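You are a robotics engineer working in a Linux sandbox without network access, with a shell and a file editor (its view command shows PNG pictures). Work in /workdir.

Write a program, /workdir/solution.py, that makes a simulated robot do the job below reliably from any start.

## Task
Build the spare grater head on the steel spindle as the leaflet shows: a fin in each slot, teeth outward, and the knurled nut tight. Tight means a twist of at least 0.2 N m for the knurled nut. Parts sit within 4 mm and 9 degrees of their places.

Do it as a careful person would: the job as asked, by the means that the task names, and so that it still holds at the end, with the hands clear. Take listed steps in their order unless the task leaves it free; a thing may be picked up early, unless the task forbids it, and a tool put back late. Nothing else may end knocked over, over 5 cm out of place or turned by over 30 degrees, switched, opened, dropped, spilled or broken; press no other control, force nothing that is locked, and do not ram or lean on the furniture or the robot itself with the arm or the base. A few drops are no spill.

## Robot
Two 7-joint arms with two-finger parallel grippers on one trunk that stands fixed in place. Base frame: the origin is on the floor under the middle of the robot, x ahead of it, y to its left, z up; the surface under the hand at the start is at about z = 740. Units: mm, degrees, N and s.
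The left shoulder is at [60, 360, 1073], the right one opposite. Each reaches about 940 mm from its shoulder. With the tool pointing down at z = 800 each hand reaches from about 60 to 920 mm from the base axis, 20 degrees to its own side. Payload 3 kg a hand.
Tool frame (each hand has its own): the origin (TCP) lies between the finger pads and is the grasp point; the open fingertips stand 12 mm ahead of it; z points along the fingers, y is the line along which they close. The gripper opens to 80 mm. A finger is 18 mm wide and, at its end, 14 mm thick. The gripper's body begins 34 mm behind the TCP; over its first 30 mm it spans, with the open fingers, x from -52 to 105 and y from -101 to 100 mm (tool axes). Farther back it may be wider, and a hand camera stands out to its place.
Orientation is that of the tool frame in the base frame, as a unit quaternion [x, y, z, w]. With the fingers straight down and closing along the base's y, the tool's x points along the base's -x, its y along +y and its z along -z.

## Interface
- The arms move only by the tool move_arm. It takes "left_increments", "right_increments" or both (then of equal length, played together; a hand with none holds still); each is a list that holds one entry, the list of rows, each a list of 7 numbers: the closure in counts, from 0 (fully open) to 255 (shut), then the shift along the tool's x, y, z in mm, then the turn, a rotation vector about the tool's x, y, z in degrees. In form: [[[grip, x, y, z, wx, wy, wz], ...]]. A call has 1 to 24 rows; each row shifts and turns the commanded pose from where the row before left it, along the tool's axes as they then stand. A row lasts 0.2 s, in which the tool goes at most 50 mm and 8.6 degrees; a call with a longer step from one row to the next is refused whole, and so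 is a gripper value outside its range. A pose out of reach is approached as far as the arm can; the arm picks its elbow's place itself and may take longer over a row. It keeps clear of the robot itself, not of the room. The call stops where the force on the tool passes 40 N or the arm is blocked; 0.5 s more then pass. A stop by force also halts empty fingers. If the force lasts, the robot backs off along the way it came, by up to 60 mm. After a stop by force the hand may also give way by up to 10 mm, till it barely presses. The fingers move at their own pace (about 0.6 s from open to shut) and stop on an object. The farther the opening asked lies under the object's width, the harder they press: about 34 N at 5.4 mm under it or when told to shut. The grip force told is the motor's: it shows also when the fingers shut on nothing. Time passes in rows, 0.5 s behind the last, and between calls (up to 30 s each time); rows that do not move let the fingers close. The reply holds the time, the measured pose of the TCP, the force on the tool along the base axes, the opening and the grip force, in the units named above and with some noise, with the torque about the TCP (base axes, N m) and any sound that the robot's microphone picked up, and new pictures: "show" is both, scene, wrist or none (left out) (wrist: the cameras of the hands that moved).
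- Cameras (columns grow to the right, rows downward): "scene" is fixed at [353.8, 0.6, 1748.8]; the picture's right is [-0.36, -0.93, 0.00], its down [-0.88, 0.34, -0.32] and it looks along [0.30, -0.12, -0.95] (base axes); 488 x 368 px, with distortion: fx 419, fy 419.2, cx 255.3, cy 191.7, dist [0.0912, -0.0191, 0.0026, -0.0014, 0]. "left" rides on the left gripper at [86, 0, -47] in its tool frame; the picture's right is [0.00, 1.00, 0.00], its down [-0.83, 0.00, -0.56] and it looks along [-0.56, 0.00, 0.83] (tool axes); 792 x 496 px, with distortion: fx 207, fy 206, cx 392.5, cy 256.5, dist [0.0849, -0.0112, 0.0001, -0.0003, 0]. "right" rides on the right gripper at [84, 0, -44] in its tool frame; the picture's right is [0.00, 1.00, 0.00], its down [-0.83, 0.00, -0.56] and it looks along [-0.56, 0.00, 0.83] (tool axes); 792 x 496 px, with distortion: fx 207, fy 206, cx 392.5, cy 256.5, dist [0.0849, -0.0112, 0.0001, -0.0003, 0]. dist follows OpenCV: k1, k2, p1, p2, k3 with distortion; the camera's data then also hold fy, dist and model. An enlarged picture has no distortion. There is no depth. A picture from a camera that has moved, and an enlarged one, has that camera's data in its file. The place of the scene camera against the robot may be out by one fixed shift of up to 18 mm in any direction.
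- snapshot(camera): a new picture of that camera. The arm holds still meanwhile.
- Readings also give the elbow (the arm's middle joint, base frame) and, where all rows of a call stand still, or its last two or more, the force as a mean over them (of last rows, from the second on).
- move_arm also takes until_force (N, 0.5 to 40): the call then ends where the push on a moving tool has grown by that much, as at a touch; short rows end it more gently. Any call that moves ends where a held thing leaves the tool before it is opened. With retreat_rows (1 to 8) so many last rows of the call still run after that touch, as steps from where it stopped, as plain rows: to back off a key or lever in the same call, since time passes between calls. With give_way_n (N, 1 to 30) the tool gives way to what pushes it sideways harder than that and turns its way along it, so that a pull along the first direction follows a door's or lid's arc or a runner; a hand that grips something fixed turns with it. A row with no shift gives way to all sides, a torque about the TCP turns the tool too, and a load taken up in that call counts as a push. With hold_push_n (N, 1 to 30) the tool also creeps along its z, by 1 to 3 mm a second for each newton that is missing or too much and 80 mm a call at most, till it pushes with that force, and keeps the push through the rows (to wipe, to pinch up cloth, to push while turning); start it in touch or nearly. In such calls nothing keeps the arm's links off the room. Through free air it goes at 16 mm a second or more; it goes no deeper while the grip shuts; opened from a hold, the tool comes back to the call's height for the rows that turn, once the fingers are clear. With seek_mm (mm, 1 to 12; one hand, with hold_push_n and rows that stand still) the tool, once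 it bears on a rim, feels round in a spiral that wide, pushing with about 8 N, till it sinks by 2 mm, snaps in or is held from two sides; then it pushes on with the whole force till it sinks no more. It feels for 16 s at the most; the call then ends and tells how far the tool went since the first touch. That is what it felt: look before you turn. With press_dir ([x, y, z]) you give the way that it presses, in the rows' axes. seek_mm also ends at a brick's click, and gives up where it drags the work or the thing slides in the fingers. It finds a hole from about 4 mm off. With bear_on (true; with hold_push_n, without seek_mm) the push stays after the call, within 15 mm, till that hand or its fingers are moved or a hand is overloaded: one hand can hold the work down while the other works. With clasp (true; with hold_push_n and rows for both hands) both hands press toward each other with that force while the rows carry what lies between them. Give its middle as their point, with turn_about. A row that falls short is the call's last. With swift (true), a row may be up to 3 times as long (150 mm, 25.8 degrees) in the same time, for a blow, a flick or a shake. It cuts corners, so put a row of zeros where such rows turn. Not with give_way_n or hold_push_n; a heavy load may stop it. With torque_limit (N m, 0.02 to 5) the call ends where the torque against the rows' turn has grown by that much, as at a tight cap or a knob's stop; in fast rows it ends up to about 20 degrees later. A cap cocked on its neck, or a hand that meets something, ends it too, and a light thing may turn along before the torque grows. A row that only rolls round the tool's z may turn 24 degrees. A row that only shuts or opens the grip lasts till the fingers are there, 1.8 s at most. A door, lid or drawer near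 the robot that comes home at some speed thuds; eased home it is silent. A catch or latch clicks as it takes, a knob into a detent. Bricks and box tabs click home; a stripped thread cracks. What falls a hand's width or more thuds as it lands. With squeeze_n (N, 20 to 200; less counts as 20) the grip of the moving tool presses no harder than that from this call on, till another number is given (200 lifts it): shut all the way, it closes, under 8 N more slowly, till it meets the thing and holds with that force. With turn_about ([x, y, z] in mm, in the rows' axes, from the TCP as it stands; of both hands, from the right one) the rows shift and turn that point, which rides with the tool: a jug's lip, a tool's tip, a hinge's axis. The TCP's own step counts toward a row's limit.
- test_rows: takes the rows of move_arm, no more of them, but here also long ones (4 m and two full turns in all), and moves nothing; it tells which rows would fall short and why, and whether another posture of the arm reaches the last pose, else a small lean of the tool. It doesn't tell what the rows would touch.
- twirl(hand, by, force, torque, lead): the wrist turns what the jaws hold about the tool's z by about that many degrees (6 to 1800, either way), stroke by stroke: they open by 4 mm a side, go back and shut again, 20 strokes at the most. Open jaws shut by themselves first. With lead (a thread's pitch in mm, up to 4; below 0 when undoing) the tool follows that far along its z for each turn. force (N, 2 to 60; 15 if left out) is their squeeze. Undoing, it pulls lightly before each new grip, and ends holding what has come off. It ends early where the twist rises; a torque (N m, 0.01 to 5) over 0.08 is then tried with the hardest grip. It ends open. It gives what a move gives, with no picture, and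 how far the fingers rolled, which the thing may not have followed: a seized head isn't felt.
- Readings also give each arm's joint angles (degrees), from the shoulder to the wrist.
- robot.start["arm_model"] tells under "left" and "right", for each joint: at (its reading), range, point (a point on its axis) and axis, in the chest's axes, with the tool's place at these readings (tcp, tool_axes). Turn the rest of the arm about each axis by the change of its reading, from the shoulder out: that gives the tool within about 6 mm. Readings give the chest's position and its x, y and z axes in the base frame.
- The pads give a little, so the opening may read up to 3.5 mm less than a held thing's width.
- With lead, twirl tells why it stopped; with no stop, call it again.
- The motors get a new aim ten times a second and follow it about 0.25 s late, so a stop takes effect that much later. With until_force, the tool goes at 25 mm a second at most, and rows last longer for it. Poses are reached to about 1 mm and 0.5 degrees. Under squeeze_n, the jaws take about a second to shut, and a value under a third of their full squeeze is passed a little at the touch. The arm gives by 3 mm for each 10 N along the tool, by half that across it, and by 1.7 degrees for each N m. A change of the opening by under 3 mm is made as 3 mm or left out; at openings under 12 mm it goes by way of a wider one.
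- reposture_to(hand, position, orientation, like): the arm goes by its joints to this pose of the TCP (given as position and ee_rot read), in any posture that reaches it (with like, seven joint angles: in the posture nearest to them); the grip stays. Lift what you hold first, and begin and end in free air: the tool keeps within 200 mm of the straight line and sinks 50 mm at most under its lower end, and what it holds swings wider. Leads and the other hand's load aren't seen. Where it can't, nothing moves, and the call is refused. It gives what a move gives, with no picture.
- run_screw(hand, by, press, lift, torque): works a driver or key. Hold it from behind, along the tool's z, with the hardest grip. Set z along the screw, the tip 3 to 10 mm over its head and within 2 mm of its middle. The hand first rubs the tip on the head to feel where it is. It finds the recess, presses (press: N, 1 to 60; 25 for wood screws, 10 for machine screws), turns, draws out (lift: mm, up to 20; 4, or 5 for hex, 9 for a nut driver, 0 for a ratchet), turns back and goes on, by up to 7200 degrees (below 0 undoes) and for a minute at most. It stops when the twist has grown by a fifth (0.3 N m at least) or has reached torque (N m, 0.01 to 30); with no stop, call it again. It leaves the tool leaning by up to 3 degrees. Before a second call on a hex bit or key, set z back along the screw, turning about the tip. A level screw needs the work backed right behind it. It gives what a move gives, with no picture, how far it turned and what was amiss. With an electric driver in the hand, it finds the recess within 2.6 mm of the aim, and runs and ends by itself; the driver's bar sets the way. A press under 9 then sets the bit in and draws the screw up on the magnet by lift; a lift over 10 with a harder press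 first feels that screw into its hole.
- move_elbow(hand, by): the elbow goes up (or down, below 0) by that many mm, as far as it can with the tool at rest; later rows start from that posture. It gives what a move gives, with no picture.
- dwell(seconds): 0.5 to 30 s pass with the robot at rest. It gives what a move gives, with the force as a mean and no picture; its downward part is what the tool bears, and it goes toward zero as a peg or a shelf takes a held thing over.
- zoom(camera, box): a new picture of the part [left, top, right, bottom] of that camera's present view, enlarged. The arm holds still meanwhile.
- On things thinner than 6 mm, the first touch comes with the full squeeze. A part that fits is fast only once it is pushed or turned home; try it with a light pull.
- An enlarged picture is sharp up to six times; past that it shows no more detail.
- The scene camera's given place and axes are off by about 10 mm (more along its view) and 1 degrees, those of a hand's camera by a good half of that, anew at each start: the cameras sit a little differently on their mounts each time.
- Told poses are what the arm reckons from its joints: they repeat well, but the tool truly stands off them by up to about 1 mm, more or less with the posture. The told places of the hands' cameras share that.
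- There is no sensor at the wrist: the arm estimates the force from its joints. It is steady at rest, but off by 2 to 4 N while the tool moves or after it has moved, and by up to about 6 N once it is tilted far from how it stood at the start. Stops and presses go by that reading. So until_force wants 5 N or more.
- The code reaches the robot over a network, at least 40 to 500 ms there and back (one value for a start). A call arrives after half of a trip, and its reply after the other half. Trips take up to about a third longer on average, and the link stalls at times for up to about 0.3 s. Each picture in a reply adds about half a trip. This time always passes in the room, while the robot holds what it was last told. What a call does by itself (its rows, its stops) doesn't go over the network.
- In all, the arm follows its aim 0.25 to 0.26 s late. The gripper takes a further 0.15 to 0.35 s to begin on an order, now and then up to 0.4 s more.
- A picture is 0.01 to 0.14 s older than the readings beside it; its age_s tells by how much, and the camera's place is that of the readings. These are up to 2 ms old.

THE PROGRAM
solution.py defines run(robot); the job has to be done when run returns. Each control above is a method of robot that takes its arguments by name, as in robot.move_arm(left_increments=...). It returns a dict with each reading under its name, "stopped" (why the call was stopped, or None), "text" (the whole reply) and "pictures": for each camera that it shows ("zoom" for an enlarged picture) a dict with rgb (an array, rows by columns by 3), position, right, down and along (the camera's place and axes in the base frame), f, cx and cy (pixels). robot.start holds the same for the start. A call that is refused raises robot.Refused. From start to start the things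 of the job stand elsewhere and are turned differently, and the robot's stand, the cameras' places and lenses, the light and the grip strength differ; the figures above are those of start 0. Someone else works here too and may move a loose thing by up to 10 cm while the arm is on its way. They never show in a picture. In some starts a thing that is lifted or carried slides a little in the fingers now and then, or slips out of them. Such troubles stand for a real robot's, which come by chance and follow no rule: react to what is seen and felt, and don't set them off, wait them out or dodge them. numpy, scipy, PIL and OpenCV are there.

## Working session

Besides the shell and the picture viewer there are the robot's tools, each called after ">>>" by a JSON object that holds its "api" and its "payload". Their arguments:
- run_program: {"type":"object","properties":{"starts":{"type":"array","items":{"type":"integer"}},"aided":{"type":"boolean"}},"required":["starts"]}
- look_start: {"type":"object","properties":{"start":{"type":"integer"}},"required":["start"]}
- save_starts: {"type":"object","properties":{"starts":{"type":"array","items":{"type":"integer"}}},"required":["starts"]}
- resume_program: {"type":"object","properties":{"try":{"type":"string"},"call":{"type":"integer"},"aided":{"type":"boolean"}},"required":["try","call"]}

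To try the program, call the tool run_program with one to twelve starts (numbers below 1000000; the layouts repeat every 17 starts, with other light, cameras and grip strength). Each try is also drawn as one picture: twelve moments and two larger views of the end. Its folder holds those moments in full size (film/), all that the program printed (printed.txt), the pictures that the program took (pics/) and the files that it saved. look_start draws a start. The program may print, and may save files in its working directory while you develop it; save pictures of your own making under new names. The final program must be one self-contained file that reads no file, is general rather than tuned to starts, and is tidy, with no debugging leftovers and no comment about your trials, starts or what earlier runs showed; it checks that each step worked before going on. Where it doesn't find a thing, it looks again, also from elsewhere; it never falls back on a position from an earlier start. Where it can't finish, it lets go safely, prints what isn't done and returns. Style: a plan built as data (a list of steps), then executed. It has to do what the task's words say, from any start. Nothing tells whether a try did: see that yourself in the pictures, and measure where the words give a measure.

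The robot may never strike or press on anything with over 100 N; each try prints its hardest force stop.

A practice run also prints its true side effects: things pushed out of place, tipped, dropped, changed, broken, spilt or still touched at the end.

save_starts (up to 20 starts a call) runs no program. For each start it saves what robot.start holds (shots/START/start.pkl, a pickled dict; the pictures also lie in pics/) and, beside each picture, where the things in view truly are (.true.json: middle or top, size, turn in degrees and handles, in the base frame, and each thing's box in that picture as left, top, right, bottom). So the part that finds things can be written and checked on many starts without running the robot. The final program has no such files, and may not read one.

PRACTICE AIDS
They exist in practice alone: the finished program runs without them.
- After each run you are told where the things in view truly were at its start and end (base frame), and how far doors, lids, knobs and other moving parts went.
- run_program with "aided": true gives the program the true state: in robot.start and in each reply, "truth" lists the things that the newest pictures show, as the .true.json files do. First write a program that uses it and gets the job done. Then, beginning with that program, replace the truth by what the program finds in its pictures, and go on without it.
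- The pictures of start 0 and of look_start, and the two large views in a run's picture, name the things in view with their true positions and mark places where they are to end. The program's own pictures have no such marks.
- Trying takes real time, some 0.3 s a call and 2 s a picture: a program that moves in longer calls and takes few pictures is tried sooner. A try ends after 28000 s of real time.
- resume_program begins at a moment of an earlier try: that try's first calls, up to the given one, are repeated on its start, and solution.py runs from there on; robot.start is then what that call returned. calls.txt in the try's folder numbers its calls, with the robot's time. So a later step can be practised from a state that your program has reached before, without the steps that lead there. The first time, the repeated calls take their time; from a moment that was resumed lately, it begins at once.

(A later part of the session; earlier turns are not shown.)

>>> {"api": "run_program", "payload": {"starts": [17,19,21,22,23,25], "aided": true}}

```text
start 17: the program ran to its end; ended at 261 s after 145 calls; force stops 0; side effects: none; picture: runs/028_start17/film.png
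truly, at the start (base frame, mm): brass back plate middle [775.0, 92.0, 760.0], turned 1.0 degrees; slotted hub middle [469.0, -91.0, 747.0], turned -175.0 degrees; toothed fin middle [596.0, 67.0, 772.0], turned 178.0 degrees; toothed fin middle [595.0, 29.0, 772.0], turned 178.0 degrees; toothed fin middle [593.0, -9.0, 772.0], turned 178.0 degrees; toothed fin middle [591.0, -47.0, 772.0], turned 178.0 degrees; toothed fin middle [590.0, -85.0, 772.0], turned 178.0 degrees; toothed fin middle [588.0, -123.0, 772.0], turned 178.0 degrees; toothed fin middle [587.0, -161.0, 772.0], turned 178.0 degrees; toothed fin middle [585.0, -199.0, 772.0], turned 178.0 degrees; nose cap middle [817.0, 2.0, 749.0], turned -125.0 degrees; fibre washer middle [700.0, 91.0, 759.0], turned 1.0 degrees; knurled nut middle [821.0, -291.0, 750.0], turned -31.0 degrees; steel spindle middle [735.0, -45.0, 825.0], turned -90.0 degrees; perforated sleeve middle [645.0, 285.0, 769.0], turned 0.0 degrees; washer rest middle [740.0, 91.0, 749.0], turned -89.0 degrees
truly, at the end (base frame, mm): brass back plate middle [775.0, 92.0, 760.0], turned 1.0 degrees; slotted hub middle [469.0, -91.0, 747.0], turned -175.0 degrees; toothed fin middle [596.0, 67.0, 772.0], turned 178.0 degrees; toothed fin middle [595.0, 29.0, 772.0], turned 178.0 degrees; toothed fin middle [593.0, -9.0, 772.0], turned 178.0 degrees; toothed fin middle [591.0, -47.0, 772.0], turned 178.0 degrees; toothed fin middle [590.0, -85.0, 772.0], turned 178.0 degrees; toothed fin middle [588.0, -123.0, 772.0], turned 178.0 degrees; toothed fin middle [587.0, -161.0, 772.0], turned 178.0 degrees; toothed fin middle [585.0, -199.0, 772.0], turned 178.0 degrees; nose cap middle [845.0, -70.0, 749.0], turned -124.0 degrees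; fibre washer middle [700.0, 91.0, 759.0], turned 1.0 degrees; knurled nut middle [821.0, -291.0, 750.0], turned -31.0 degrees; steel spindle middle [735.0, -45.0, 825.0], turned -90.0 degrees; washer rest middle [740.0, 91.0, 749.0], turned -89.0 degrees; head leaflet middle [979.0, -235.0, 873.0], turned -90.0 degrees
Could not make room round the nose cap: the nose cap is not where it was.
Could not make room round the nose cap: there is no clear way to the nose cap.
Could not make room round the nose cap: there is no clear way to the nose cap.
Not done: make room round the nose cap; put on the brass plate; put on the slotted hub; put a fin in the slot at 0 degrees; put a fin in the slot at 90 degrees; put a fin in the slot at 180 degrees; put a fin in the slot at 270 degrees; put a fin in the slot at 45 degrees; put a fin in the slot at 135 degrees; put a fin in the slot at 225 degrees; put a fin in the slot at 315 degrees; put on the nose cap; put on the red washer; screw the knurled nut tight; take the hands away

start 19: the program ran to its end; ended at 1115 s after 758 calls; force stops 0; side effects: none; picture: runs/028_start19/film.png
truly, at the start (base frame, mm): brass back plate middle [762.0, 122.0, 760.0], turned -1.0 degrees; slotted hub middle [584.0, -277.0, 747.0], turned -144.0 degrees; toothed fin middle [596.0, 81.0, 772.0], turned 173.0 degrees; toothed fin middle [591.0, 43.0, 772.0], turned 173.0 degrees; toothed fin middle [586.0, 6.0, 772.0], turned 173.0 degrees; toothed fin middle [582.0, -32.0, 772.0], turned 173.0 degrees; toothed fin middle [577.0, -70.0, 772.0], turned 173.0 degrees; toothed fin middle [573.0, -108.0, 772.0], turned 173.0 degrees; toothed fin middle [568.0, -145.0, 772.0], turned 173.0 degrees; toothed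 fin middle [563.0, -183.0, 772.0], turned 173.0 degrees; nose cap middle [807.0, -266.0, 749.0], turned 93.0 degrees; fibre washer middle [687.0, 124.0, 759.0], turned -1.0 degrees; knurled nut middle [738.0, -236.0, 750.0], turned -32.0 degrees; perforated sleeve middle [645.0, 285.0, 769.0], turned 0.0 degrees; steel cup middle [605.0, 395.0, 757.0], turned 0.0 degrees; washer rest middle [727.0, 123.0, 749.0], turned -91.0 degrees
truly, at the end (base frame, mm): brass back plate middle [735.0, -44.0, 810.0], turned -40.0 degrees; slotted hub middle [735.0, -45.0, 819.0], turned 84.0 degrees; toothed fin middle [738.0, -22.0, 844.0], turned 84.0 degrees; toothed fin middle [716.0, -58.0, 844.0], turned -142.0 degrees; toothed fin middle [720.0, -27.0, 844.0], turned 129.0 degrees; toothed fin middle [753.0, -30.0, 844.0], turned 39.0 degrees; toothed fin middle [733.0, -68.0, 844.0], turned -96.0 degrees; toothed fin middle [712.0, -44.0, 844.0], turned 174.0 degrees; nose cap middle [735.0, -45.0, 877.0], turned 136.0 degrees; fibre washer middle [736.0, -45.0, 887.0], turned -61.0 degrees; knurled nut middle [735.0, -45.0, 898.0], turned -119.0 degrees; steel spindle middle [735.0, -45.0, 825.0], turned -96.0 degrees; fin holder middle [586.0, -54.0, 747.0], turned -97.0 degrees; washer rest middle [727.0, 125.0, 749.0], turned -90.0 degrees; head leaflet middle [968.0, -218.0, 873.0], turned -90.0 degrees; steel cup middle [605.0, 395.0, 757.0], turned 0.0 degrees
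Could not screw the knurled nut tight: the right arm was held up (right hand out of reach, approached as far as the arm can).
Could not screw the knurled nut tight: the right arm was held up (right hand out of reach, approached as far as the arm can).
Could not screw the knurled nut tight: the right arm was held up (right hand out of reach, approached as far as the arm can).
Not done: screw the knurled nut tight; take the hands away

start 21: the program ran to its end; ended at 166 s after 138 calls; force stops 0; side effects: gh hub is still touched; picture: runs/028_start21/film.png
truly, at the start (base frame, mm): brass back plate middle [735.0, 72.0, 760.0], turned 2.0 degrees; slotted hub middle [471.0, -198.0, 747.0], turned 35.0 degrees; toothed fin middle [537.0, 157.0, 772.0], turned -174.0 degrees; toothed fin middle [540.0, 120.0, 772.0], turned -174.0 degrees; toothed fin middle [544.0, 82.0, 772.0], turned -174.0 degrees; toothed fin middle [548.0, 44.0, 772.0], turned -174.0 degrees; toothed fin middle [551.0, 6.0, 772.0], turned -174.0 degrees; toothed fin middle [555.0, -32.0, 772.0], turned -174.0 degrees; toothed fin middle [559.0, -69.0, 772.0], turned -174.0 degrees; toothed fin middle [562.0, -107.0, 772.0], turned -174.0 degrees; nose cap middle [752.0, -132.0, 749.0], turned -115.0 degrees; fibre washer middle [660.0, 69.0, 759.0], turned 2.0 degrees; knurled nut middle [690.0, -307.0, 750.0], turned 40.0 degrees; perforated sleeve middle [595.0, 285.0, 769.0], turned 0.0 degrees; fin holder middle [556.0, 26.0, 747.0], turned -84.0 degrees; steel spindle middle [685.0, -45.0, 825.0], turned -90.0 degrees
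truly, at the end (base frame, mm): brass back plate middle [685.0, -45.0, 810.0], turned 107.0 degrees; slotted hub middle [471.0, -198.0, 768.0], turned 35.0 degrees; toothed fin middle [537.0, 157.0, 772.0], turned -174.0 degrees; toothed fin middle [540.0, 120.0, 772.0], turned -174.0 degrees; toothed fin middle [544.0, 82.0, 772.0], turned -174.0 degrees; toothed fin middle [548.0, 44.0, 772.0], turned -174.0 degrees; toothed fin middle [551.0, 6.0, 772.0], turned -174.0 degrees; toothed fin middle [555.0, -32.0, 772.0], turned -174.0 degrees; toothed fin middle [559.0, -69.0, 772.0], turned -174.0 degrees; toothed fin middle [562.0, -107.0, 772.0], turned -174.0 degrees; nose cap middle [752.0, -132.0, 749.0], turned -115.0 degrees; fibre washer middle [660.0, 69.0, 759.0], turned 2.0 degrees; knurled nut middle [690.0, -307.0, 750.0], turned 40.0 degrees; fin holder middle [556.0, 26.0, 747.0], turned -84.0 degrees; steel spindle middle [685.0, -45.0, 825.0], turned -90.0 degrees; washer rest middle [700.0, 71.0, 749.0], turned -88.0 degrees
Could not put on the slotted hub: there is no clear way to the spindle.
Could not put on the slotted hub: there is no clear way to the spindle.
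Could not put on the slotted hub: there is no clear way to the spindle.
Not done: put on the slotted hub; put a fin in the slot at 0 degrees; put a fin in the slot at 90 degrees; put a fin in the slot at 180 degrees; put a fin in the slot at 270 degrees; put a fin in the slot at 45 degrees; put a fin in the slot at 135 degrees; put a fin in the slot at 225 degrees; put a fin in the slot at 315 degrees; put on the nose cap; put on the red washer; screw the knurled nut tight; take the hands away

start 22: the program ran to its end; ended at 716 s after 558 calls; force stops 0; side effects: none; picture: runs/028_start22/film.png
truly, at the start (base frame, mm): brass back plate middle [727.0, 130.0, 760.0], turned 4.0 degrees; slotted hub middle [603.0, -307.0, 747.0], turned 165.0 degrees; toothed fin middle [537.0, 124.0, 772.0], turned -177.0 degrees; toothed fin middle [538.0, 86.0, 772.0], turned -177.0 degrees; toothed fin middle [540.0, 48.0, 772.0], turned -177.0 degrees; toothed fin middle [542.0, 10.0, 772.0], turned -177.0 degrees; toothed fin middle [544.0, -28.0, 772.0], turned -177.0 degrees; toothed fin middle [546.0, -66.0, 772.0], turned -177.0 degrees; toothed fin middle [547.0, -104.0, 772.0], turned -177.0 degrees; toothed fin middle [549.0, -142.0, 772.0], turned -177.0 degrees; nose cap middle [626.0, -147.0, 749.0], turned 87.0 degrees; fibre washer middle [652.0, 125.0, 759.0], turned 4.0 degrees; knurled nut middle [434.0, -79.0, 750.0], turned -71.0 degrees; perforated sleeve middle [595.0, 285.0, 769.0], turned 0.0 degrees; drain disc middle [725.0, 240.0, 755.0], turned 0.0 degrees; washer rest middle [692.0, 128.0, 749.0], turned -86.0 degrees
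truly, at the end (base frame, mm): brass back plate middle [684.0, -45.0, 810.0], turned -152.0 degrees; slotted hub middle [685.0, -45.0, 819.0], turned 180.0 degrees; toothed fin middle [687.0, -20.0, 844.0], turned 90.0 degrees; toothed fin middle [538.0, 84.0, 772.0], turned -177.0 degrees; toothed fin middle [546.0, -41.0, 755.0], turned 79.0 degrees; toothed fin middle [669.0, -28.0, 844.0], turned 135.0 degrees; toothed fin middle [702.0, -29.0, 844.0], turned 46.0 degrees; toothed fin middle [683.0, -68.0, 844.0], turned -90.0 degrees; toothed fin middle [662.0, -45.0, 845.0], turned 180.0 degrees; toothed fin middle [709.0, -47.0, 844.0], turned 0.0 degrees; nose cap middle [626.0, -147.0, 749.0], turned 87.0 degrees; fibre washer middle [652.0, 125.0, 759.0], turned 4.0 degrees; knurled nut middle [434.0, -79.0, 750.0], turned -71.0 degrees; fin holder middle [549.0, -10.0, 747.0], turned -87.0 degrees; steel spindle middle [685.0, -45.0, 825.0], turned -90.0 degrees; washer rest middle [692.0, 128.0, 749.0], turned -86.0 degrees
Could not put a fin in the slot at 225 degrees: what the right hand held has slipped out.
Could not put a fin in the slot at 225 degrees: the fingers did not shut on the part.
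Could not put a fin in the slot at 225 degrees: the fingers did not shut on the part.
Not done: put a fin in the slot at 225 degrees; put a fin in the slot at 315 degrees; put on the nose cap; put on the red washer; screw the knurled nut tight; take the hands away

start 23: the program ran to its end; ended at 397 s after 275 calls; force stops 0; side effects: none; picture: runs/028_start23/film.png
truly, at the start (base frame, mm): brass back plate middle [762.0, 118.0, 760.0], turned -10.0 degrees; slotted hub middle [616.0, -328.0, 747.0], turned 104.0 degrees; toothed fin middle [553.0, 75.0, 772.0], turned 179.0 degrees; toothed fin middle [553.0, 37.0, 772.0], turned 179.0 degrees; toothed fin middle [552.0, -1.0, 772.0], turned 179.0 degrees; toothed fin middle [552.0, -39.0, 772.0], turned 179.0 degrees; toothed fin middle [551.0, -77.0, 772.0], turned 179.0 degrees; toothed fin middle [551.0, -115.0, 772.0], turned 179.0 degrees; toothed fin middle [551.0, -153.0, 772.0], turned 179.0 degrees; toothed fin middle [550.0, -191.0, 772.0], turned 179.0 degrees; nose cap middle [805.0, 17.0, 749.0], turned -39.0 degrees; fibre washer middle [688.0, 132.0, 759.0], turned -10.0 degrees; knurled nut middle [700.0, -261.0, 750.0], turned 130.0 degrees; perforated sleeve middle [595.0, 285.0, 769.0], turned 0.0 degrees; drain disc middle [725.0, 240.0, 755.0], turned 0.0 degrees; washer rest middle [728.0, 125.0, 749.0], turned -100.0 degrees
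truly, at the end (base frame, mm): brass back plate middle [685.0, -45.0, 810.0], turned -153.0 degrees; slotted hub middle [685.0, -45.0, 819.0], turned 90.0 degrees; toothed fin middle [553.0, 75.0, 772.0], turned 179.0 degrees; toothed fin middle [553.0, 37.0, 772.0], turned 179.0 degrees; toothed fin middle [552.0, -1.0, 772.0], turned 179.0 degrees; toothed fin middle [552.0, -39.0, 772.0], turned 179.0 degrees; toothed fin middle [551.0, -77.0, 772.0], turned 179.0 degrees; toothed fin middle [551.0, -115.0, 772.0], turned 179.0 degrees; toothed fin middle [551.0, -153.0, 772.0], turned 179.0 degrees; toothed fin middle [498.0, -155.0, 741.0], turned 34.0 degrees; nose cap middle [805.0, 17.0, 749.0], turned -39.0 degrees; fibre washer middle [688.0, 132.0, 759.0], turned -10.0 degrees; knurled nut middle [700.0, -261.0, 750.0], turned 130.0 degrees; fin holder middle [558.0, -58.0, 747.0], turned -91.0 degrees; steel spindle middle [685.0, -45.0, 825.0], turned -90.0 degrees; steel cup middle [555.0, 395.0, 757.0], turned 0.0 degrees
Could not put a fin in the slot at 0 degrees: what the right hand held has slipped out.
Could not put a fin in the slot at 0 degrees: the fingers did not shut on the part.
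Could not put a fin in the slot at 0 degrees: the fingers did not shut on the part.
Not done: put a fin in the slot at 0 degrees; put a fin in the slot at 90 degrees; put a fin in the slot at 180 degrees; put a fin in the slot at 270 degrees; put a fin in the slot at 45 degrees; put a fin in the slot at 135 degrees; put a fin in the slot at 225 degrees; put a fin in the slot at 315 degrees; put on the nose cap; put on the red washer; screw the knurled nut tight; take the hands away

start 25: the program ran to its end; ended at 1234 s after 930 calls; force stops 0; side effects: none; picture: runs/028_start25/film.png
truly, at the start (base frame, mm): brass back plate middle [760.0, 43.0, 760.0], turned -19.0 degrees; slotted hub middle [541.0, -273.0, 747.0], turned -91.0 degrees; toothed fin middle [534.0, 116.0, 772.0], turned 176.0 degrees; toothed fin middle [531.0, 78.0, 772.0], turned 176.0 degrees; toothed fin middle [528.0, 40.0, 772.0], turned 176.0 degrees; toothed fin middle [525.0, 2.0, 772.0], turned 176.0 degrees; toothed fin middle [522.0, -35.0, 772.0], turned 176.0 degrees; toothed fin middle [520.0, -73.0, 772.0], turned 176.0 degrees; toothed fin middle [517.0, -111.0, 772.0], turned 176.0 degrees; toothed fin middle [514.0, -149.0, 772.0], turned 176.0 degrees; nose cap middle [634.0, -272.0, 749.0], turned -139.0 degrees; fibre washer middle [689.0, 67.0, 759.0], turned -19.0 degrees; knurled nut middle [760.0, -147.0, 750.0], turned 18.0 degrees; steel spindle middle [685.0, -95.0, 825.0], turned -90.0 degrees; perforated sleeve middle [595.0, 235.0, 769.0], turned 0.0 degrees; fin holder middle [530.0, -17.0, 747.0], turned -94.0 degrees
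truly, at the end (base frame, mm): brass back plate middle [685.0, -95.0, 810.0], turned -69.0 degrees; slotted hub middle [685.0, -95.0, 819.0], turned -99.0 degrees; toothed fin middle [687.0, -72.0, 844.0], turned 81.0 degrees; toothed fin middle [697.0, -114.0, 844.0], turned -54.0 degrees; toothed fin middle [666.0, -109.0, 844.0], turned -144.0 degrees; toothed fin middle [670.0, -77.0, 844.0], turned 126.0 degrees; toothed fin middle [704.0, -81.0, 844.0], turned 36.0 degrees; toothed fin middle [683.0, -118.0, 844.0], turned -99.0 degrees; toothed fin middle [663.0, -92.0, 844.0], turned 171.0 degrees; toothed fin middle [707.0, -100.0, 844.0], turned -9.0 degrees; nose cap middle [685.0, -95.0, 877.0], turned 114.0 degrees; fibre washer middle [685.0, -95.0, 887.0], turned -156.0 degrees; knurled nut middle [685.0, -95.0, 898.0], turned -43.0 degrees; steel spindle middle [685.0, -95.0, 825.0], turned -96.0 degrees; fin holder middle [530.0, -19.0, 747.0], turned -94.0 degrees; washer rest middle [727.0, 54.0, 749.0], turned -110.0 degrees
Could not screw the knurled nut tight: the knurled nut does not go down the spindle.
Could not take the hands away: the right arm was held up (right hand out of reach, approached as far as the arm can).
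Could not take the hands away: the right arm was held up (right hand out of reach, approached as far as the arm can).
Could not take the hands away: the right arm was held up (right hand out of reach, approached as far as the arm can).
Not done: take the hands away
```

```bash
cd /workdir; cat runs/028_start17/log.txt | cut -c1-260 | tail -42
```

```text
at left [814.32   2.3  846.17 -10.   -20.  ] [25.5, 61.3, 0.8, 61.8, -9.6, 37.6, 22.6] 128.20
found nose cap [816.47   1.93 740.56] -0.00 0.00
TROUBLE make room round the nose cap: the nose cap is not where it was.
recover right [ 470.5  -329.   1100.8    -0.34    0.23] 80.00 False
recover left [814.9    1.8  792.    -9.74 -20.26] 54.90 False
at left [ 509.74  148.19 1080.      0.     20.  ] [19.1, 2.0, 3.3, 112.3, 7.2, 84.0, 20.4] 140.70
at left [ 749.74  148.19 1080.   -120.     25.  ] [18.9, 30.3, 5.4, 77.0, -28.7, 72.5, -87.6] 147.90
at right [ 509.74 -231.81 1080.      0.     20.  ] [11.1, -2.4, 2.9, 117.4, 4.7, 84.4, 12.5] 161.50
at right [ 749.74 -191.81 1080.    120.     25.  ] [11.9, 27.0, 9.7, 82.6, -31.0, 69.5, -88.8] 168.60
  peaks pine [0.95, 0.22]
  peaks walnut [0.68, 0.34]
  peaks white [0.93, 0.58, 0.47]
  peaks gold [0.48, 0.29, 0.28]
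  peaks blue [0.98, 0.56, 0.37]
  peaks blue [0.87, 0.62, 0.5]
  peaks red [0.88]
  peaks gold [0.89, 0.21]
survey {'stand': [735.2, -44.8, 740.1, 0.1], 'holder': [596.0, -66.0, 740.1, 178.0], 'rest': [738.0, 90.0, 740.1, 2.0], 'drain disc': [772.0, 236.0, 740.1, -0.0], 'brass plate': [780.0, 90.0, 758.1, -0.0], 'slotted hub': [468.0, -90.0, 740.1, -0.0], 'nose cap'
chose the nose cap right [840.39 -72.58 756.24  20.   -20.  ] clear 4 of 2 strain 0.97
at right [840.39 -72.58 846.24  20.   -20.  ] [20.1, 60.1, 0.2, 64.4, -0.4, 35.5, 0.7] 191.20
found nose cap [844.54 -69.94 740.66] 0.00 0.94
TROUBLE make room round the nose cap: there is no clear way to the nose cap.
recover right [840.8  -72.8  791.    19.79 -20.02] 55.00 False
recover left [ 470.3  370.7 1099.6    0.     0. ] 79.80 False
at left [ 497.02  100.72 1080.      0.     20.  ] [16.3, 3.6, 11.1, 110.6, 8.3, 84.1, 25.1] 206.50
at left [ 737.02  100.72 1080.   -120.     25.  ] [16.5, 32.7, 14.9, 73.8, -34.1, 76.5, -82.0] 214.70
at right [ 497.02 -279.28 1080.      0.     20.  ] [17.0, -6.3, -7.8, 122.0, 2.6, 83.8, 8.6] 228.10
at right [ 737.02 -239.28 1080.    120.     25.  ] [15.5, 20.9, 0.3, 91.8, -27.4, 63.6, -92.6] 235.80
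  peaks pine [0.95, 0.21]
  peaks walnut [0.71]
  peaks white [0.93, 0.65, 0.45]
  peaks gold [0.61, 0.27, 0.26]
  peaks blue [0.98, 0.59, 0.39]
  peaks blue [0.87, 0.61, 0.47]
  peaks red [0.85]
  peaks gold [0.87, 0.39]
survey {'stand': [735.2, -44.8, 740.1, 0.1], 'holder': [596.0, -68.0, 740.1, 178.0], 'rest': [738.0, 90.0, 740.1, 2.0], 'drain disc': [772.0, 236.0, 740.1, -0.0], 'brass plate': [782.0, 92.0, 758.1, -0.0], 'slotted hub': [470.0, -92.0, 740.1, -0.0], 'nose cap'
chose the nose cap right [840.39 -70.58 756.24  20.   -20.  ] clear 4 of 1 strain 0.97
at right [840.39 -70.58 846.24  20.   -20.  ] [24.2, 60.4, -5.9, 64.0, 7.9, 35.7, -3.3] 256.60
found nose cap [844.7  -69.98 740.57] 0.00 0.92
TROUBLE make room round the nose cap: there is no clear way to the nose cap.
cpu 37.97
```

```bash
cd /workdir; echo 19; grep -n -A60 '== screw' runs/028_start19/log.txt | cut -c1-300; echo 21; grep -A40 '== put on the slotted' runs/028_start21/log.txt | cut -c1-300
```

```text
19
297:== screw the knurled nut tight
298-chose the knurled nut right [ 736.  -236.   755.5  -75.     0. ] clear 10 of 63 strain 0.85
299-at right [ 736.  -236.   845.5  -75.     0. ] [18.6, 40.4, -9.5, 94.2, 8.7, 45.7, 80.4] 881.50
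300-found knurled nut [ 738.13 -234.23  741.05] 0.00 0.79
301-   settle [-1.27 -0.13 -0.85]
302-   settle [-0.37  0.07 -0.45]
303-shut 25.40 42.80 [ 0.29  0.   16.05  0.12 75.14] [ 738.4 -234.6  757. ] 892.70
304-chose the spindle right [733.15 -44.8  910.38 210.     0.12] clear 16 of 21 strain 0.92
305-elbow -52.29 -52.33
306-elbow -75.11 -49.35
307-at right [713.08 -10.2  930.38 210.     0.12] [11.4, 45.5, 23.9, 75.2, -18.7, 63.1, -173.0] 913.30
308-tip [1.45 0.92 0.87] 0.75
309-hold [-1.2  -0.07  0.03  0.17 -0.07] 0.70 25.40
310-   settle [ 0.17 -0.63 -0.42]
311-   settle [-0.03 -0.63  0.28]
312-   settle [0.77 0.47 0.18]
313-   settle [ 0.07 -0.53 -0.32]
314-down [ 0.  0. -0.] [0.21 0.09] 154.72 False [1.4, -0.6, 2.4]
315-twirl [734.5 -44.7 909. ] 40.70 0]] / fingers rolled: 1200.0 / strokes: 7
316-twirl [734.9 -45.2 906.1] 40.70 0]] / fingers rolled: 890.0 / strokes: 6
317-twirl [735.  -44.7 905.2] 40.50 0]] / fingers rolled: 160.0 / strokes: 4 / stopped: the twist at the wrist rose to the torque asked for
318-  rejected right [665.41 -66.45 925.39 200.    12.  ] right hand would fall short: row 5, 6 (row 5: joint 7 at its end (1 is at the shoulder); short by 14.0 mm and 25.0 degrees; another posture of the arm reaches the last pose)
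319-  rejected right [652.62 -71.1  941.82 200.     0.  ] right hand would fall short: row 5, 6 (row 5: joint 7 at its end (1 is at the shoulder); short by 5.0 mm and 27.0 degrees; another posture of the arm reaches the last pose)
320-  rejected right [662.05 -41.86 925.39 180.    12.  ] right hand would fall short: row 5, 6, 7, 8 (row 5: joint 7 at its end (1 is at the shoulder); short by 1.0 mm and 3.0 degrees; another posture of the arm reaches the last pose)
321-  rejected right [648.45 -41.86 941.82 180.     0.  ] right hand would fall short: row 5, 6, 7, 8 (row 5: joint 2, 7 at its end (1 is at the shoulder); short by 2.0 mm and 4.0 degrees; another posture of the arm reaches the last pose)
322-  rejected right [666.54 -97.14 941.82 220.     0.  ] right hand would fall short: row 5, 6 (row 5: joint 7 at its end (1 is at the shoulder); short by 1.0 mm and 4.0 degrees; another posture of the arm reaches the last pose)
323-  rejected right [676.97 -88.4  925.39 220.    12.  ] right hand would fall short: row 6 (row 6: joint 7 at its end (1 is at the shoulder); short by 14.0 mm and 3.0 degrees; another posture of the arm reaches the last pose)
324-  rejected right [667.31 -17.62 925.39 160.    12.  ] right hand would fall short: row 5, 6, 7, 8 (row 5: joint 7 at its end (1 is at the shoulder); short by 8.0 mm and 17.0 degrees; another posture of the arm reaches the last pose)
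325-  rejected right [654.52 -12.96 941.82 160.     0.  ] right hand would fall short: row 5, 6, 7, 8 (row 5: joint 2, 7 at its end (1 is at the shoulder); short by 7.0 mm and 18.0 degrees; another posture of the arm reaches the last pose)
326-  rejected right [680.54   3.37 925.39 140.    12.  ] right hand would fall short: row 5, 6, 7, 8 (row 5: joint 7 at its end (1 is at the shoulder); short by 14.0 mm and 31.0 degrees; another posture of the arm reaches the last pose)
327-  rejected right [670.12  12.12 941.82 140.     0.  ] right hand would fall short: row 4, 5, 6, 7, 8 (row 4: joint 7 at its end (1 is at the shoulder); short by 1.0 mm and 4.0 degrees; another posture of the arm reaches the last pose)
328-elbow 91.98 92.81
329-TROUBLE screw the knurled nut tight: the right arm was held up (right hand out of reach, approached as far as the arm can).
330-recover right [ 629.7  -139.7   975.    220.35   -0.32] 40.50 False
331-recover left [ 470.7   369.8  1099.6    -0.34    0.11] 32.30 False
332-TROUBLE screw the knurled nut tight: the right arm was held up (right hand out of reach, approached as far as the arm can).
333-recover right [ 629.7  -139.7   975.    220.35   -0.32] 40.50 False
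334-recover left [ 469.9   370.4  1099.5    -0.34    0.11] 79.60 False
335-TROUBLE screw the knurled nut tight: the right arm was held up (right hand out of reach, approached as far as the arm can).
336-cpu 39.53
21
== put on the slotted hub
chose the slotted hub right [ 473.54 -198.67  757.27  -60.     38.  ] clear 10 of 100 strain 0.80
at right [ 473.54 -198.67  847.27  -60.     38.  ] [25.8, 15.7, -15.2, 136.7, 50.5, 56.0, 30.9] 156.40
found slotted hub [ 470.92 -198.58  740.25] 34.74 0.95
   settle [ 0.45 -0.04  0.02]
shut 54.60 37.60 [-9.05  0.   15.34 38.23 94.54] [ 472.  -200.7  757.7] 164.30
TROUBLE put on the slotted hub: there is no clear way to the spindle.
recover right [ 472.3  -201.1   777.5   -59.85   38.19] 54.60 True
recover left [ 469.8   367.8  1102.4     0.23    0.23] 79.80 False
TROUBLE put on the slotted hub: there is no clear way to the spindle.
recover right [ 472.3  -201.1   777.5   -59.85   38.19] 54.60 True
recover left [ 469.8   367.8  1102.4     0.23    0.23] 79.80 False
TROUBLE put on the slotted hub: there is no clear way to the spindle.
cpu 19.84
```

```bash
cd /workdir; echo 25; grep -A150 '== screw' runs/028_start25/log.txt | grep -v settle | cut -c1-260
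```

```text
25
== screw the knurled nut tight
chose the knurled nut right [ 420.  -330.   755.6 -105.     0. ] clear 10 of 63 strain 0.99
at right [ 420.  -330.   845.6 -105.     0. ] [20.3, -1.7, -16.0, 163.1, -1.7, 18.6, 111.0] 750.40
found knurled nut [ 421.55 -329.34  741.14] -0.00 0.78
shut 25.70 30.80 [  0.34   0.    15.96   0.07 104.95] [ 421.5 -329.7  757. ] 760.00
chose the spindle right [685.41 -94.79 910.06 195.     0.07] clear 16 of 20 strain 0.84
at right [675.01 -56.16 930.06 195.     0.07] [15.4, 32.9, 12.9, 93.9, -8.3, 53.9, -164.0] 775.70
tip [ 0.33 -2.05  0.21] 0.42
hold [-0.32  0.03 -0.29  1.28 -0.  ] 0.59 25.70
down [ 0.  0. -0.] [0.51 0.73] 156.12 False [-0.2, 0.8, 5.8]
down [ 0.7  0.  -0. ] [0.21 0.53] 155.92 True [0.7, 1.5, -0.3]
down [ 0.35  0.61 -0.  ] [0.51 0.23] 155.82 True [0.0, 0.7, 0.5]
down [-0.35  0.61 -0.  ] [0.21 0.9 ] 155.72 False [0.1, -0.3, 5.5]
down [-0.7  0.  -0. ] [-0.29  0.33] 155.82 True [0.0, 0.0, 0.0]
down [-0.35 -0.61 -0.  ] [-0.26 -0.23] 157.72 True [-0.4, 0.0, -0.2]
down [ 0.35 -0.61 -0.  ] [ 0.11 -0.32] 156.12 True [0.2, 0.7, 0.7]
down [ 1.4  0.  -0. ] [1.81 0.48] 159.02 True [0.3, 1.3, 0.4]
down [ 1.21  0.7  -0.  ] [1.11 0.78] 156.02 False [-0.7, 0.5, 5.5]
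down [ 0.7   1.21 -0.  ] [0.58 1.33] 155.82 True [0.6, -0.9, 0.9]
down [ 0.   1.4 -0. ] [0.58 1.53] 156.12 True [-0.4, -0.4, 1.3]
down [-0.7   1.21 -0.  ] [-0.35  1.63] 155.92 True [0.3, 0.6, 1.3]
down [-1.21  0.7  -0.  ] [-0.62  0.83] 155.82 True [-0.5, -0.5, 1.0]
down [-1.4  0.  -0. ] [-1.22  0.36] 156.22 True [0.1, 0.0, -0.2]
down [-1.21 -0.7  -0.  ] [-0.42 -0.14] 155.82 True [0.2, 1.0, -0.2]
down [-0.7  -1.21 -0.  ] [-0.25 -0.77] 158.12 True [-0.3, -0.3, 0.5]
down [-0.  -1.4 -0. ] [ 0.78 -1.07] 158.82 True [-0.1, 0.6, 1.7]
down [ 0.7  -1.21 -0.  ] [ 0.68 -0.77] 158.92 True [0.0, 0.8, 0.1]
down [ 1.21 -0.7  -0.  ] [ 1.48 -0.17] 158.82 True [0.1, 0.3, 0.2]
TROUBLE screw the knurled nut tight: the knurled nut does not go down the spindle.
recover right [686.4  -97.3  923.8  195.17   1.17] 25.70 True
recover left [ 469.1   369.8  1099.7     0.12   -0.23] 7.80 False
chose the spindle right [685.37 -94.76 909.77 195.     1.35] clear 16 of 20 strain 0.83
at right [674.11 -56.37 929.77 195.     1.35] [11.0, 32.9, 18.0, 95.2, -12.5, 52.6, -161.4] 945.40
tip [ 0.64 -1.98  0.86] 0.56
hold [0.06 0.07 0.12 0.91 0.  ] 0.56 25.70
down [ 0.  0. -0.] [0.17 0.53] 155.06 False [-0.5, 0.1, 5.2]
twirl [684.3 -95.6 909.4] 40.90 0]] / fingers rolled: 1200.0 / strokes: 7
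twirl [683.4 -95.6 907.8] 40.90 0]] / fingers rolled: 900.0 / strokes: 6
twirl [685.5 -96.  906.7] 40.60 0]] / fingers rolled: 900.0 / strokes: 6
twirl [685.8 -95.8 904.6] 40.60 0]] / fingers rolled: 649.0 / strokes: 6 / stopped: the twist at the wrist rose to the torque asked for
  rejected right [ 615.05 -119.72  933.31  200.     12.  ] right hand would fall short: row 7 (row 7: joint 7 at its end (1 is at the shoulder); short by 8.0 mm and 20.0 degrees; another posture of the arm reaches the last pose)
  rejected right [ 603.93 -123.76  950.32  200.      0.  ] right hand would fall short: row 7 (row 7: joint 2, 7 at its end (1 is at the shoulder); short by 10.0 mm and 21.0 degrees; another posture of the arm reaches the last pose)
  rejected right [610.76 -94.02 933.31 180.    12.  ] right hand would fall short: row 6, 7 (row 6: joint 7 at its end (1 is at the shoulder); short by 10.0 mm and 20.0 degrees; another posture of the arm reaches the last pose)
  rejected right [598.93 -94.02 950.32 180.     0.  ] right hand would fall short: row 6, 7 (row 6: joint 7 at its end (1 is at the shoulder); short by 11.0 mm and 22.0 degrees; another posture of the arm reaches the last pose)
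  rejected right [615.51 -68.41 933.31 160.    12.  ] right hand would fall short: row 5, 6, 7 (row 5: joint 7 at its end (1 is at the shoulder); short by 5.0 mm and 12.0 degrees; another posture of the arm reaches the last pose)
  rejected right [604.39 -64.37 950.32 160.     0.  ] right hand would fall short: row 5, 6, 7 (row 5: joint 7 at its end (1 is at the shoulder); short by 5.0 mm and 13.0 degrees; another posture of the arm reaches the last pose)
chose a view of the spindle right [ 618.81 -150.    950.32  220.      0.  ] clear 16 of 45 strain 0.98
at right [ 618.81 -150.    950.32  220.      0.  ] [88.7, 76.8, -93.0, 109.8, 76.5, 88.5, 118.3] 1227.20
seat knurled nut [ 0.43 -1.33  1.85] 0.02 0.86
== take the hands away
TROUBLE take the hands away: the right arm was held up (right hand out of reach, approached as far as the arm can).
recover right [ 616.   -153.6   950.8   218.54   -0.11] 40.60 False
recover left [ 469.1   369.8  1099.7     0.12   -0.23] 7.80 False
TROUBLE take the hands away: the right arm was held up (right hand out of reach, approached as far as the arm can).
recover right [ 615.9  -153.7   950.9   218.54   -0.11] 40.60 False
recover left [ 469.5  370.6 1099.2    0.     0. ] 79.70 False
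TROUBLE take the hands away: the right arm was held up (right hand out of reach, approached as far as the arm can).
cpu 45.79
```

```bash
cd /workdir; for s in 22 23; do echo $s; grep -B9 -A3 SLIP runs/028_start$s/log.txt | cut -c1-260; done; grep -h SLIP runs/*/log.txt; grep -h '^hold' runs/028_start2[23]/log.txt; grep -h '^down' runs/028_start22/log.txt
```

```text
22
chose a fin right [531.5   45.9  785.77   2.65   0.  ] clear 16 of 2 strain 0.78
at right [531.5   45.9  860.77   2.65   0.  ] [42.2, 28.9, -1.6, 111.3, 1.2, 39.8, 37.6] 565.80
fin 2 [549.09 -10.19 740.73] -177.35 0.93 [-0.29 -0.01  0.13] 0.97
   settle [ 0.16 -0.44 -0.14]
   settle [-0.84  0.36 -0.04]
   settle [ 0.46 -0.04 -0.24]
   settle [-0.64  0.06  0.16]
shut 1.20 43.50 [ -21.55    0.     40.64    0.   -179.59] [531.8  46.4 785.8] 580.10
!! call 470 stopped in row 4 (right hand): the held thing left the tool; the commanded pose is now the measured one {} 01, 0.0001, 1.0]] / heard: thud / stopped in row 4 (right hand): the held thing left the tool; the commanded pose is now the measured one
SLIP fin [582.4 -34.1 950.4] 585.30
TROUBLE put a fin in the slot at 225 degrees: what the right hand held has slipped out.
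recover right [582.4  -34.1  950.4   27.54   0.06] 0.00 False
recover left [ 470.    369.5  1099.     -0.12   -0.23] 7.60 False
23
chose the slot right [715.96 -45.29 859.32 180.19   0.  ] clear 16 of 10 strain 0.89
chose a fin right [ 543. -191.  785.    0.    0.] clear 16 of 8 strain 0.86
at right [ 543. -191.  860.    0.    0.] [21.0, 14.6, -1.6, 135.1, 1.0, 30.3, 18.3] 249.30
fin 7 [558.25 -58.2  740.99] 179.34 0.94 [-0.09 -0.04  0.11] 0.96
   settle [-0.37 -0.61 -0.69]
   settle [0.33 0.39 0.61]
   settle [0.23 0.09 0.21]
shut 1.00 27.90 [-21.69   0.    41.5    0.23 179.75] [ 541.7 -191.   786.7] 262.10
!! call 186 stopped in row 5 (right hand): the held thing left the tool; the commanded pose is now the measured one {} 1, -0.0001, 1.0]] / heard: thud / stopped in row 5 (right hand): the held thing left the tool; the commanded pose is now the measured one
SLIP fin [ 576.3 -161.8  951.8] 266.70
TROUBLE put a fin in the slot at 0 degrees: what the right hand held has slipped out.
recover right [ 576.3  -161.8   951.8    35.86    0.04] 0.00 False
recover left [ 469.7   369.   1099.7     0.11    0.23] 68.40 False
SLIP fin [582.4 -34.1 950.4] 585.30
SLIP fin [ 576.3 -161.8  951.8] 266.70
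hold [-0.16 -0.   -0.65 -0.5  -0.  ] 0.91 55.70
hold [-0.07 -0.06 -0.38  0.64 -0.1 ] 0.84 54.50
hold [-0.04 -0.02  0.06 -0.08 -0.04] 0.87 56.40
hold [ 0.47  0.   -0.58  0.12  0.15] 0.93 54.50
down [ 0.  0. -0.] [0.26 0.67] 78.38 False [0.7, 1.8, 0.5]
down [ 0.  0. -0.] [0.25 0.94] 84.76 True [-0.6, -0.7, -2.6]
down [ 0.7  0.  -0. ] [0.85 0.04] 83.96 True [1.8, 0.7, -3.6]
down [ 0.35  0.61 -0.  ] [-0.25  0.84] 79.06 False [2.2, -1.0, -3.2]
down (np.float64(0.4), 0) [0.51 0.92 0.61] True [1.0, 2.7, -1.8]
down (np.float64(0.4), 0) [-0.02 -0.39  0.54] False [0.4, 3.2, 2.9]
down (np.float64(0.4), 0) [ 0.48 -0.42  0.27] False [-1.3, -0.3, 0.2]
down (np.float64(0.4), 0) [ 0.32 -0.13  0.1 ] False [0.8, 2.2, -1.0]
down (np.float64(0.4), 0) [ 0.7   0.28 -0.3 ] False [-0.4, -0.3, 0.6]
down (np.float64(0.4), 0) [ 0.01 -0.88  0.45] False [-0.3, -1.2, 0.9]
```

View /workdir/runs/028_start17/film.png

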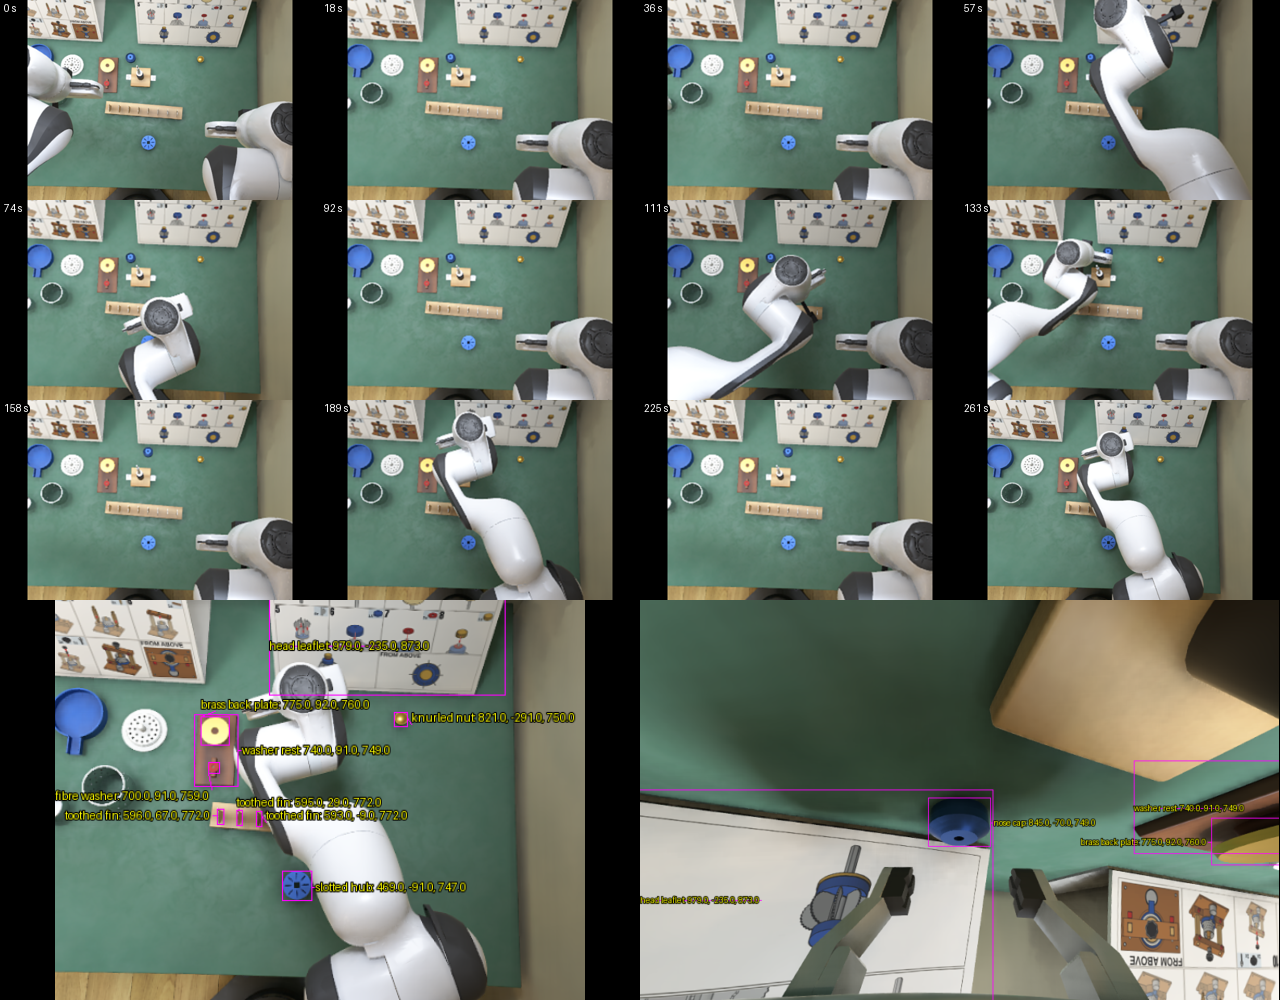

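```bash
cd /workdir; cat dev/t21.py; cat dev/t19.py | head -50; python3 - <<'E'
import json,glob
for f in glob.glob('shots/0/pics/*scene*.true.json'):
    for t in json.load(open(f)) if isinstance(json.load(open(f)),list) else json.load(open(f))['things']:
        if 'leaf' in t['name'] or 'sheet' in t['name']: print(t)
E
```

```text
from lib import *
F,E=[],[]
for r in sorted(glob.glob('runs/0%s_*'%sys.argv[1])):
    V,H,T=views(r,True)
    for v in [v for v in V if v.tag=='seat fin']:
        fins=[t['centre'] for t in v.rec['truth'] if t['name']=='toothed fin']
        for angle in SLOT_ANGLES:
            along, across = np.meshgrid(np.arange(18, 23.1, 0.5), np.arange(-7, 7.1, 0.25), indexing='ij')
            G=v.rec['guess'] @ frame(yaw=angle)
            rgb = colours_at(v, carry(G, np.dstack([along, across, np.full(along.shape, 14)])))
            b = np.diff(chroma(rgb))[..., 0]; green=rgb[...,1].astype(float)
            grey=np.median(b.min(1))/np.median(b); dark=np.median((green<0.7*np.percentile(green,85)).sum(1))*0.25
            (F if any(np.linalg.norm(carry(G,(23,0,32))-c)<7 for c in fins) else E).append((grey,dark))
F,E=np.array(F),np.array(E); print(len(F),len(E),'empty: grey min',E[:,0].min(),'dark max',np.sort(E[:,1])[-5:]); print('filled, not grey:',F[F[:,0]>0.3].tolist())
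from lib import *
ims=[]
for run in sys.argv[1:]:
    V,H,T=views('runs/'+run,True); o=run
    vs=[v for v in V if v.tag=='find fin']
    for i in range(0,len(vs),2):
        vv=vs[i:i+2]; holder=vv[0].rec['guess']; fin=vv[0].rec['fin']
        holder,share=measure(vv,Holder(HOLDER_SLOTS[fin]),holder,[4,4,0.7,1.5],hunt=50)
        place,fs=measure(vv,Fin(11),holder@HOLDER_SLOTS[fin],[0.4,0.4,0.2,0.3],hunt=0)
        t=min((t for t in vv[1].rec['truth'] if t['name']=='toothed fin'),key=lambda t:np.linalg.norm(t['centre']-place[:3,3]))
        o+=' | %.2f %.2f %s'%(share,fs,np.round(carry(inverse(place),t['centre'])[:2]-[13,0],1))
        if i==0:
            for v in vv: ims.append(dots(bgr(v),Sight(v,Holder(HOLDER_SLOTS[fin]),inverse(v.camera)@holder).pixels))
    print(o)
mont(ims[:4],'tmp/m.png',2,700)
```

```bash
cd /workdir; export OMP_NUM_THREADS=1; ls shots/0 shots/0/pics; python3 - <<'E'
import json,glob
for s in (0,4,9):
  f=glob.glob(f'shots/{s}/pics/*scene*.true.json')[0]
  d=json.load(open(f))
  d=d if isinstance(d,list) else d.get('things',d)
  for t in d:
    if 'fin' not in t['name']: print(s,{k:v for k,v in t.items() if k!='box'})
E
```

```text
shots/0:
pics
start.pkl

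shots/0/pics:
000_left.json
000_left.png
000_left.true.json
000_right.json
000_right.png
000_right.true.json
000_scene.json
000_scene.png
000_scene.true.json
0 {'name': 'brass back plate', 'centre': [775.0, 92.0, 760.0], 'size': [58.0, 58.0, 4.0], 'yaw': 1.0, 'tilt': 0, 'foot_top_z': [758.0, 762.0]}
0 {'name': 'slotted hub', 'centre': [469.0, -91.0, 747.0], 'size': [56.0, 56.0, 14.0], 'yaw': -175.0, 'tilt': 0, 'foot_top_z': [740.0, 754.0]}
0 {'name': 'nose cap', 'centre': [817.0, 2.0, 749.0], 'size': [41.0, 41.0, 18.0], 'yaw': -125.0, 'tilt': 0, 'foot_top_z': [740.0, 758.0]}
0 {'name': 'fibre washer', 'centre': [700.0, 91.0, 759.0], 'size': [22.0, 22.0, 2.0], 'yaw': 1.0, 'tilt': 0, 'foot_top_z': [758.0, 760.0]}
0 {'name': 'knurled nut', 'centre': [821.0, -291.0, 750.0], 'size': [27.0, 27.0, 20.0], 'yaw': -31.0, 'tilt': 0, 'foot_top_z': [740.0, 759.0]}
0 {'name': 'steel spindle', 'centre': [735.0, -45.0, 825.0], 'size': [24.0, 24.0, 146.0], 'yaw': -90.0, 'tilt': 0, 'foot_top_z': [752.0, 898.0]}
0 {'name': 'perforated sleeve', 'centre': [645.0, 285.0, 769.0], 'size': [79.0, 79.0, 58.0], 'yaw': 0.0, 'tilt': 0, 'foot_top_z': [740.0, 798.0]}
4 {'name': 'brass back plate', 'centre': [735.0, 72.0, 760.0], 'size': [58.0, 58.0, 4.0], 'yaw': 2.0, 'tilt': 0, 'foot_top_z': [758.0, 762.0]}
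4 {'name': 'slotted hub', 'centre': [471.0, -198.0, 747.0], 'size': [56.0, 56.0, 14.0], 'yaw': 35.0, 'tilt': 0, 'foot_top_z': [740.0, 754.0]}
4 {'name': 'nose cap', 'centre': [752.0, -132.0, 749.0], 'size': [41.0, 41.0, 18.0], 'yaw': -115.0, 'tilt': 0, 'foot_top_z': [740.0, 758.0]}
4 {'name': 'fibre washer', 'centre': [660.0, 69.0, 759.0], 'size': [22.0, 22.0, 2.0], 'yaw': 2.0, 'tilt': 0, 'foot_top_z': [758.0, 760.0]}
4 {'name': 'knurled nut', 'centre': [690.0, -307.0, 750.0], 'size': [27.0, 27.0, 20.0], 'yaw': 40.0, 'tilt': 0, 'foot_top_z': [740.0, 759.0]}
4 {'name': 'perforated sleeve', 'centre': [595.0, 285.0, 769.0], 'size': [79.0, 79.0, 58.0], 'yaw': 0.0, 'tilt': 0, 'foot_top_z': [740.0, 798.0]}
4 {'name': 'drain disc', 'centre': [725.0, 240.0, 755.0], 'size': [91.0, 91.0, 30.0], 'yaw': 0.0, 'tilt': 0, 'foot_top_z': [740.0, 770.0]}
4 {'name': 'steel cup', 'centre': [555.0, 395.0, 757.0], 'size': [54.0, 53.0, 34.0], 'yaw': 0.0, 'tilt': 0, 'foot_top_z': [740.0, 774.0]}
9 {'name': 'brass back plate', 'centre': [862.0, 104.0, 760.0], 'size': [58.0, 58.0, 4.0], 'yaw': -11.0, 'tilt': 0, 'foot_top_z': [758.0, 762.0]}
9 {'name': 'slotted hub', 'centre': [564.0, -212.0, 747.0], 'size': [56.0, 56.0, 14.0], 'yaw': -70.0, 'tilt': 0, 'foot_top_z': [740.0, 754.0]}
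9 {'name': 'nose cap', 'centre': [850.0, -280.0, 749.0], 'size': [41.0, 41.0, 18.0], 'yaw': -51.0, 'tilt': 0, 'foot_top_z': [740.0, 758.0]}
9 {'name': 'fibre washer', 'centre': [788.0, 118.0, 759.0], 'size': [22.0, 22.0, 2.0], 'yaw': -11.0, 'tilt': 0, 'foot_top_z': [758.0, 760.0]}
9 {'name': 'knurled nut', 'centre': [840.0, -166.0, 750.0], 'size': [27.0, 27.0, 20.0], 'yaw': -159.0, 'tilt': 0, 'foot_top_z': [740.0, 759.0]}
9 {'name': 'perforated sleeve', 'centre': [695.0, 285.0, 769.0], 'size': [79.0, 79.0, 58.0], 'yaw': 0.0, 'tilt': 0, 'foot_top_z': [740.0, 798.0]}
9 {'name': 'steel spindle', 'centre': [785.0, -45.0, 825.0], 'size': [24.0, 24.0, 146.0], 'yaw': -90.0, 'tilt': 0, 'foot_top_z': [752.0, 898.0]}
```

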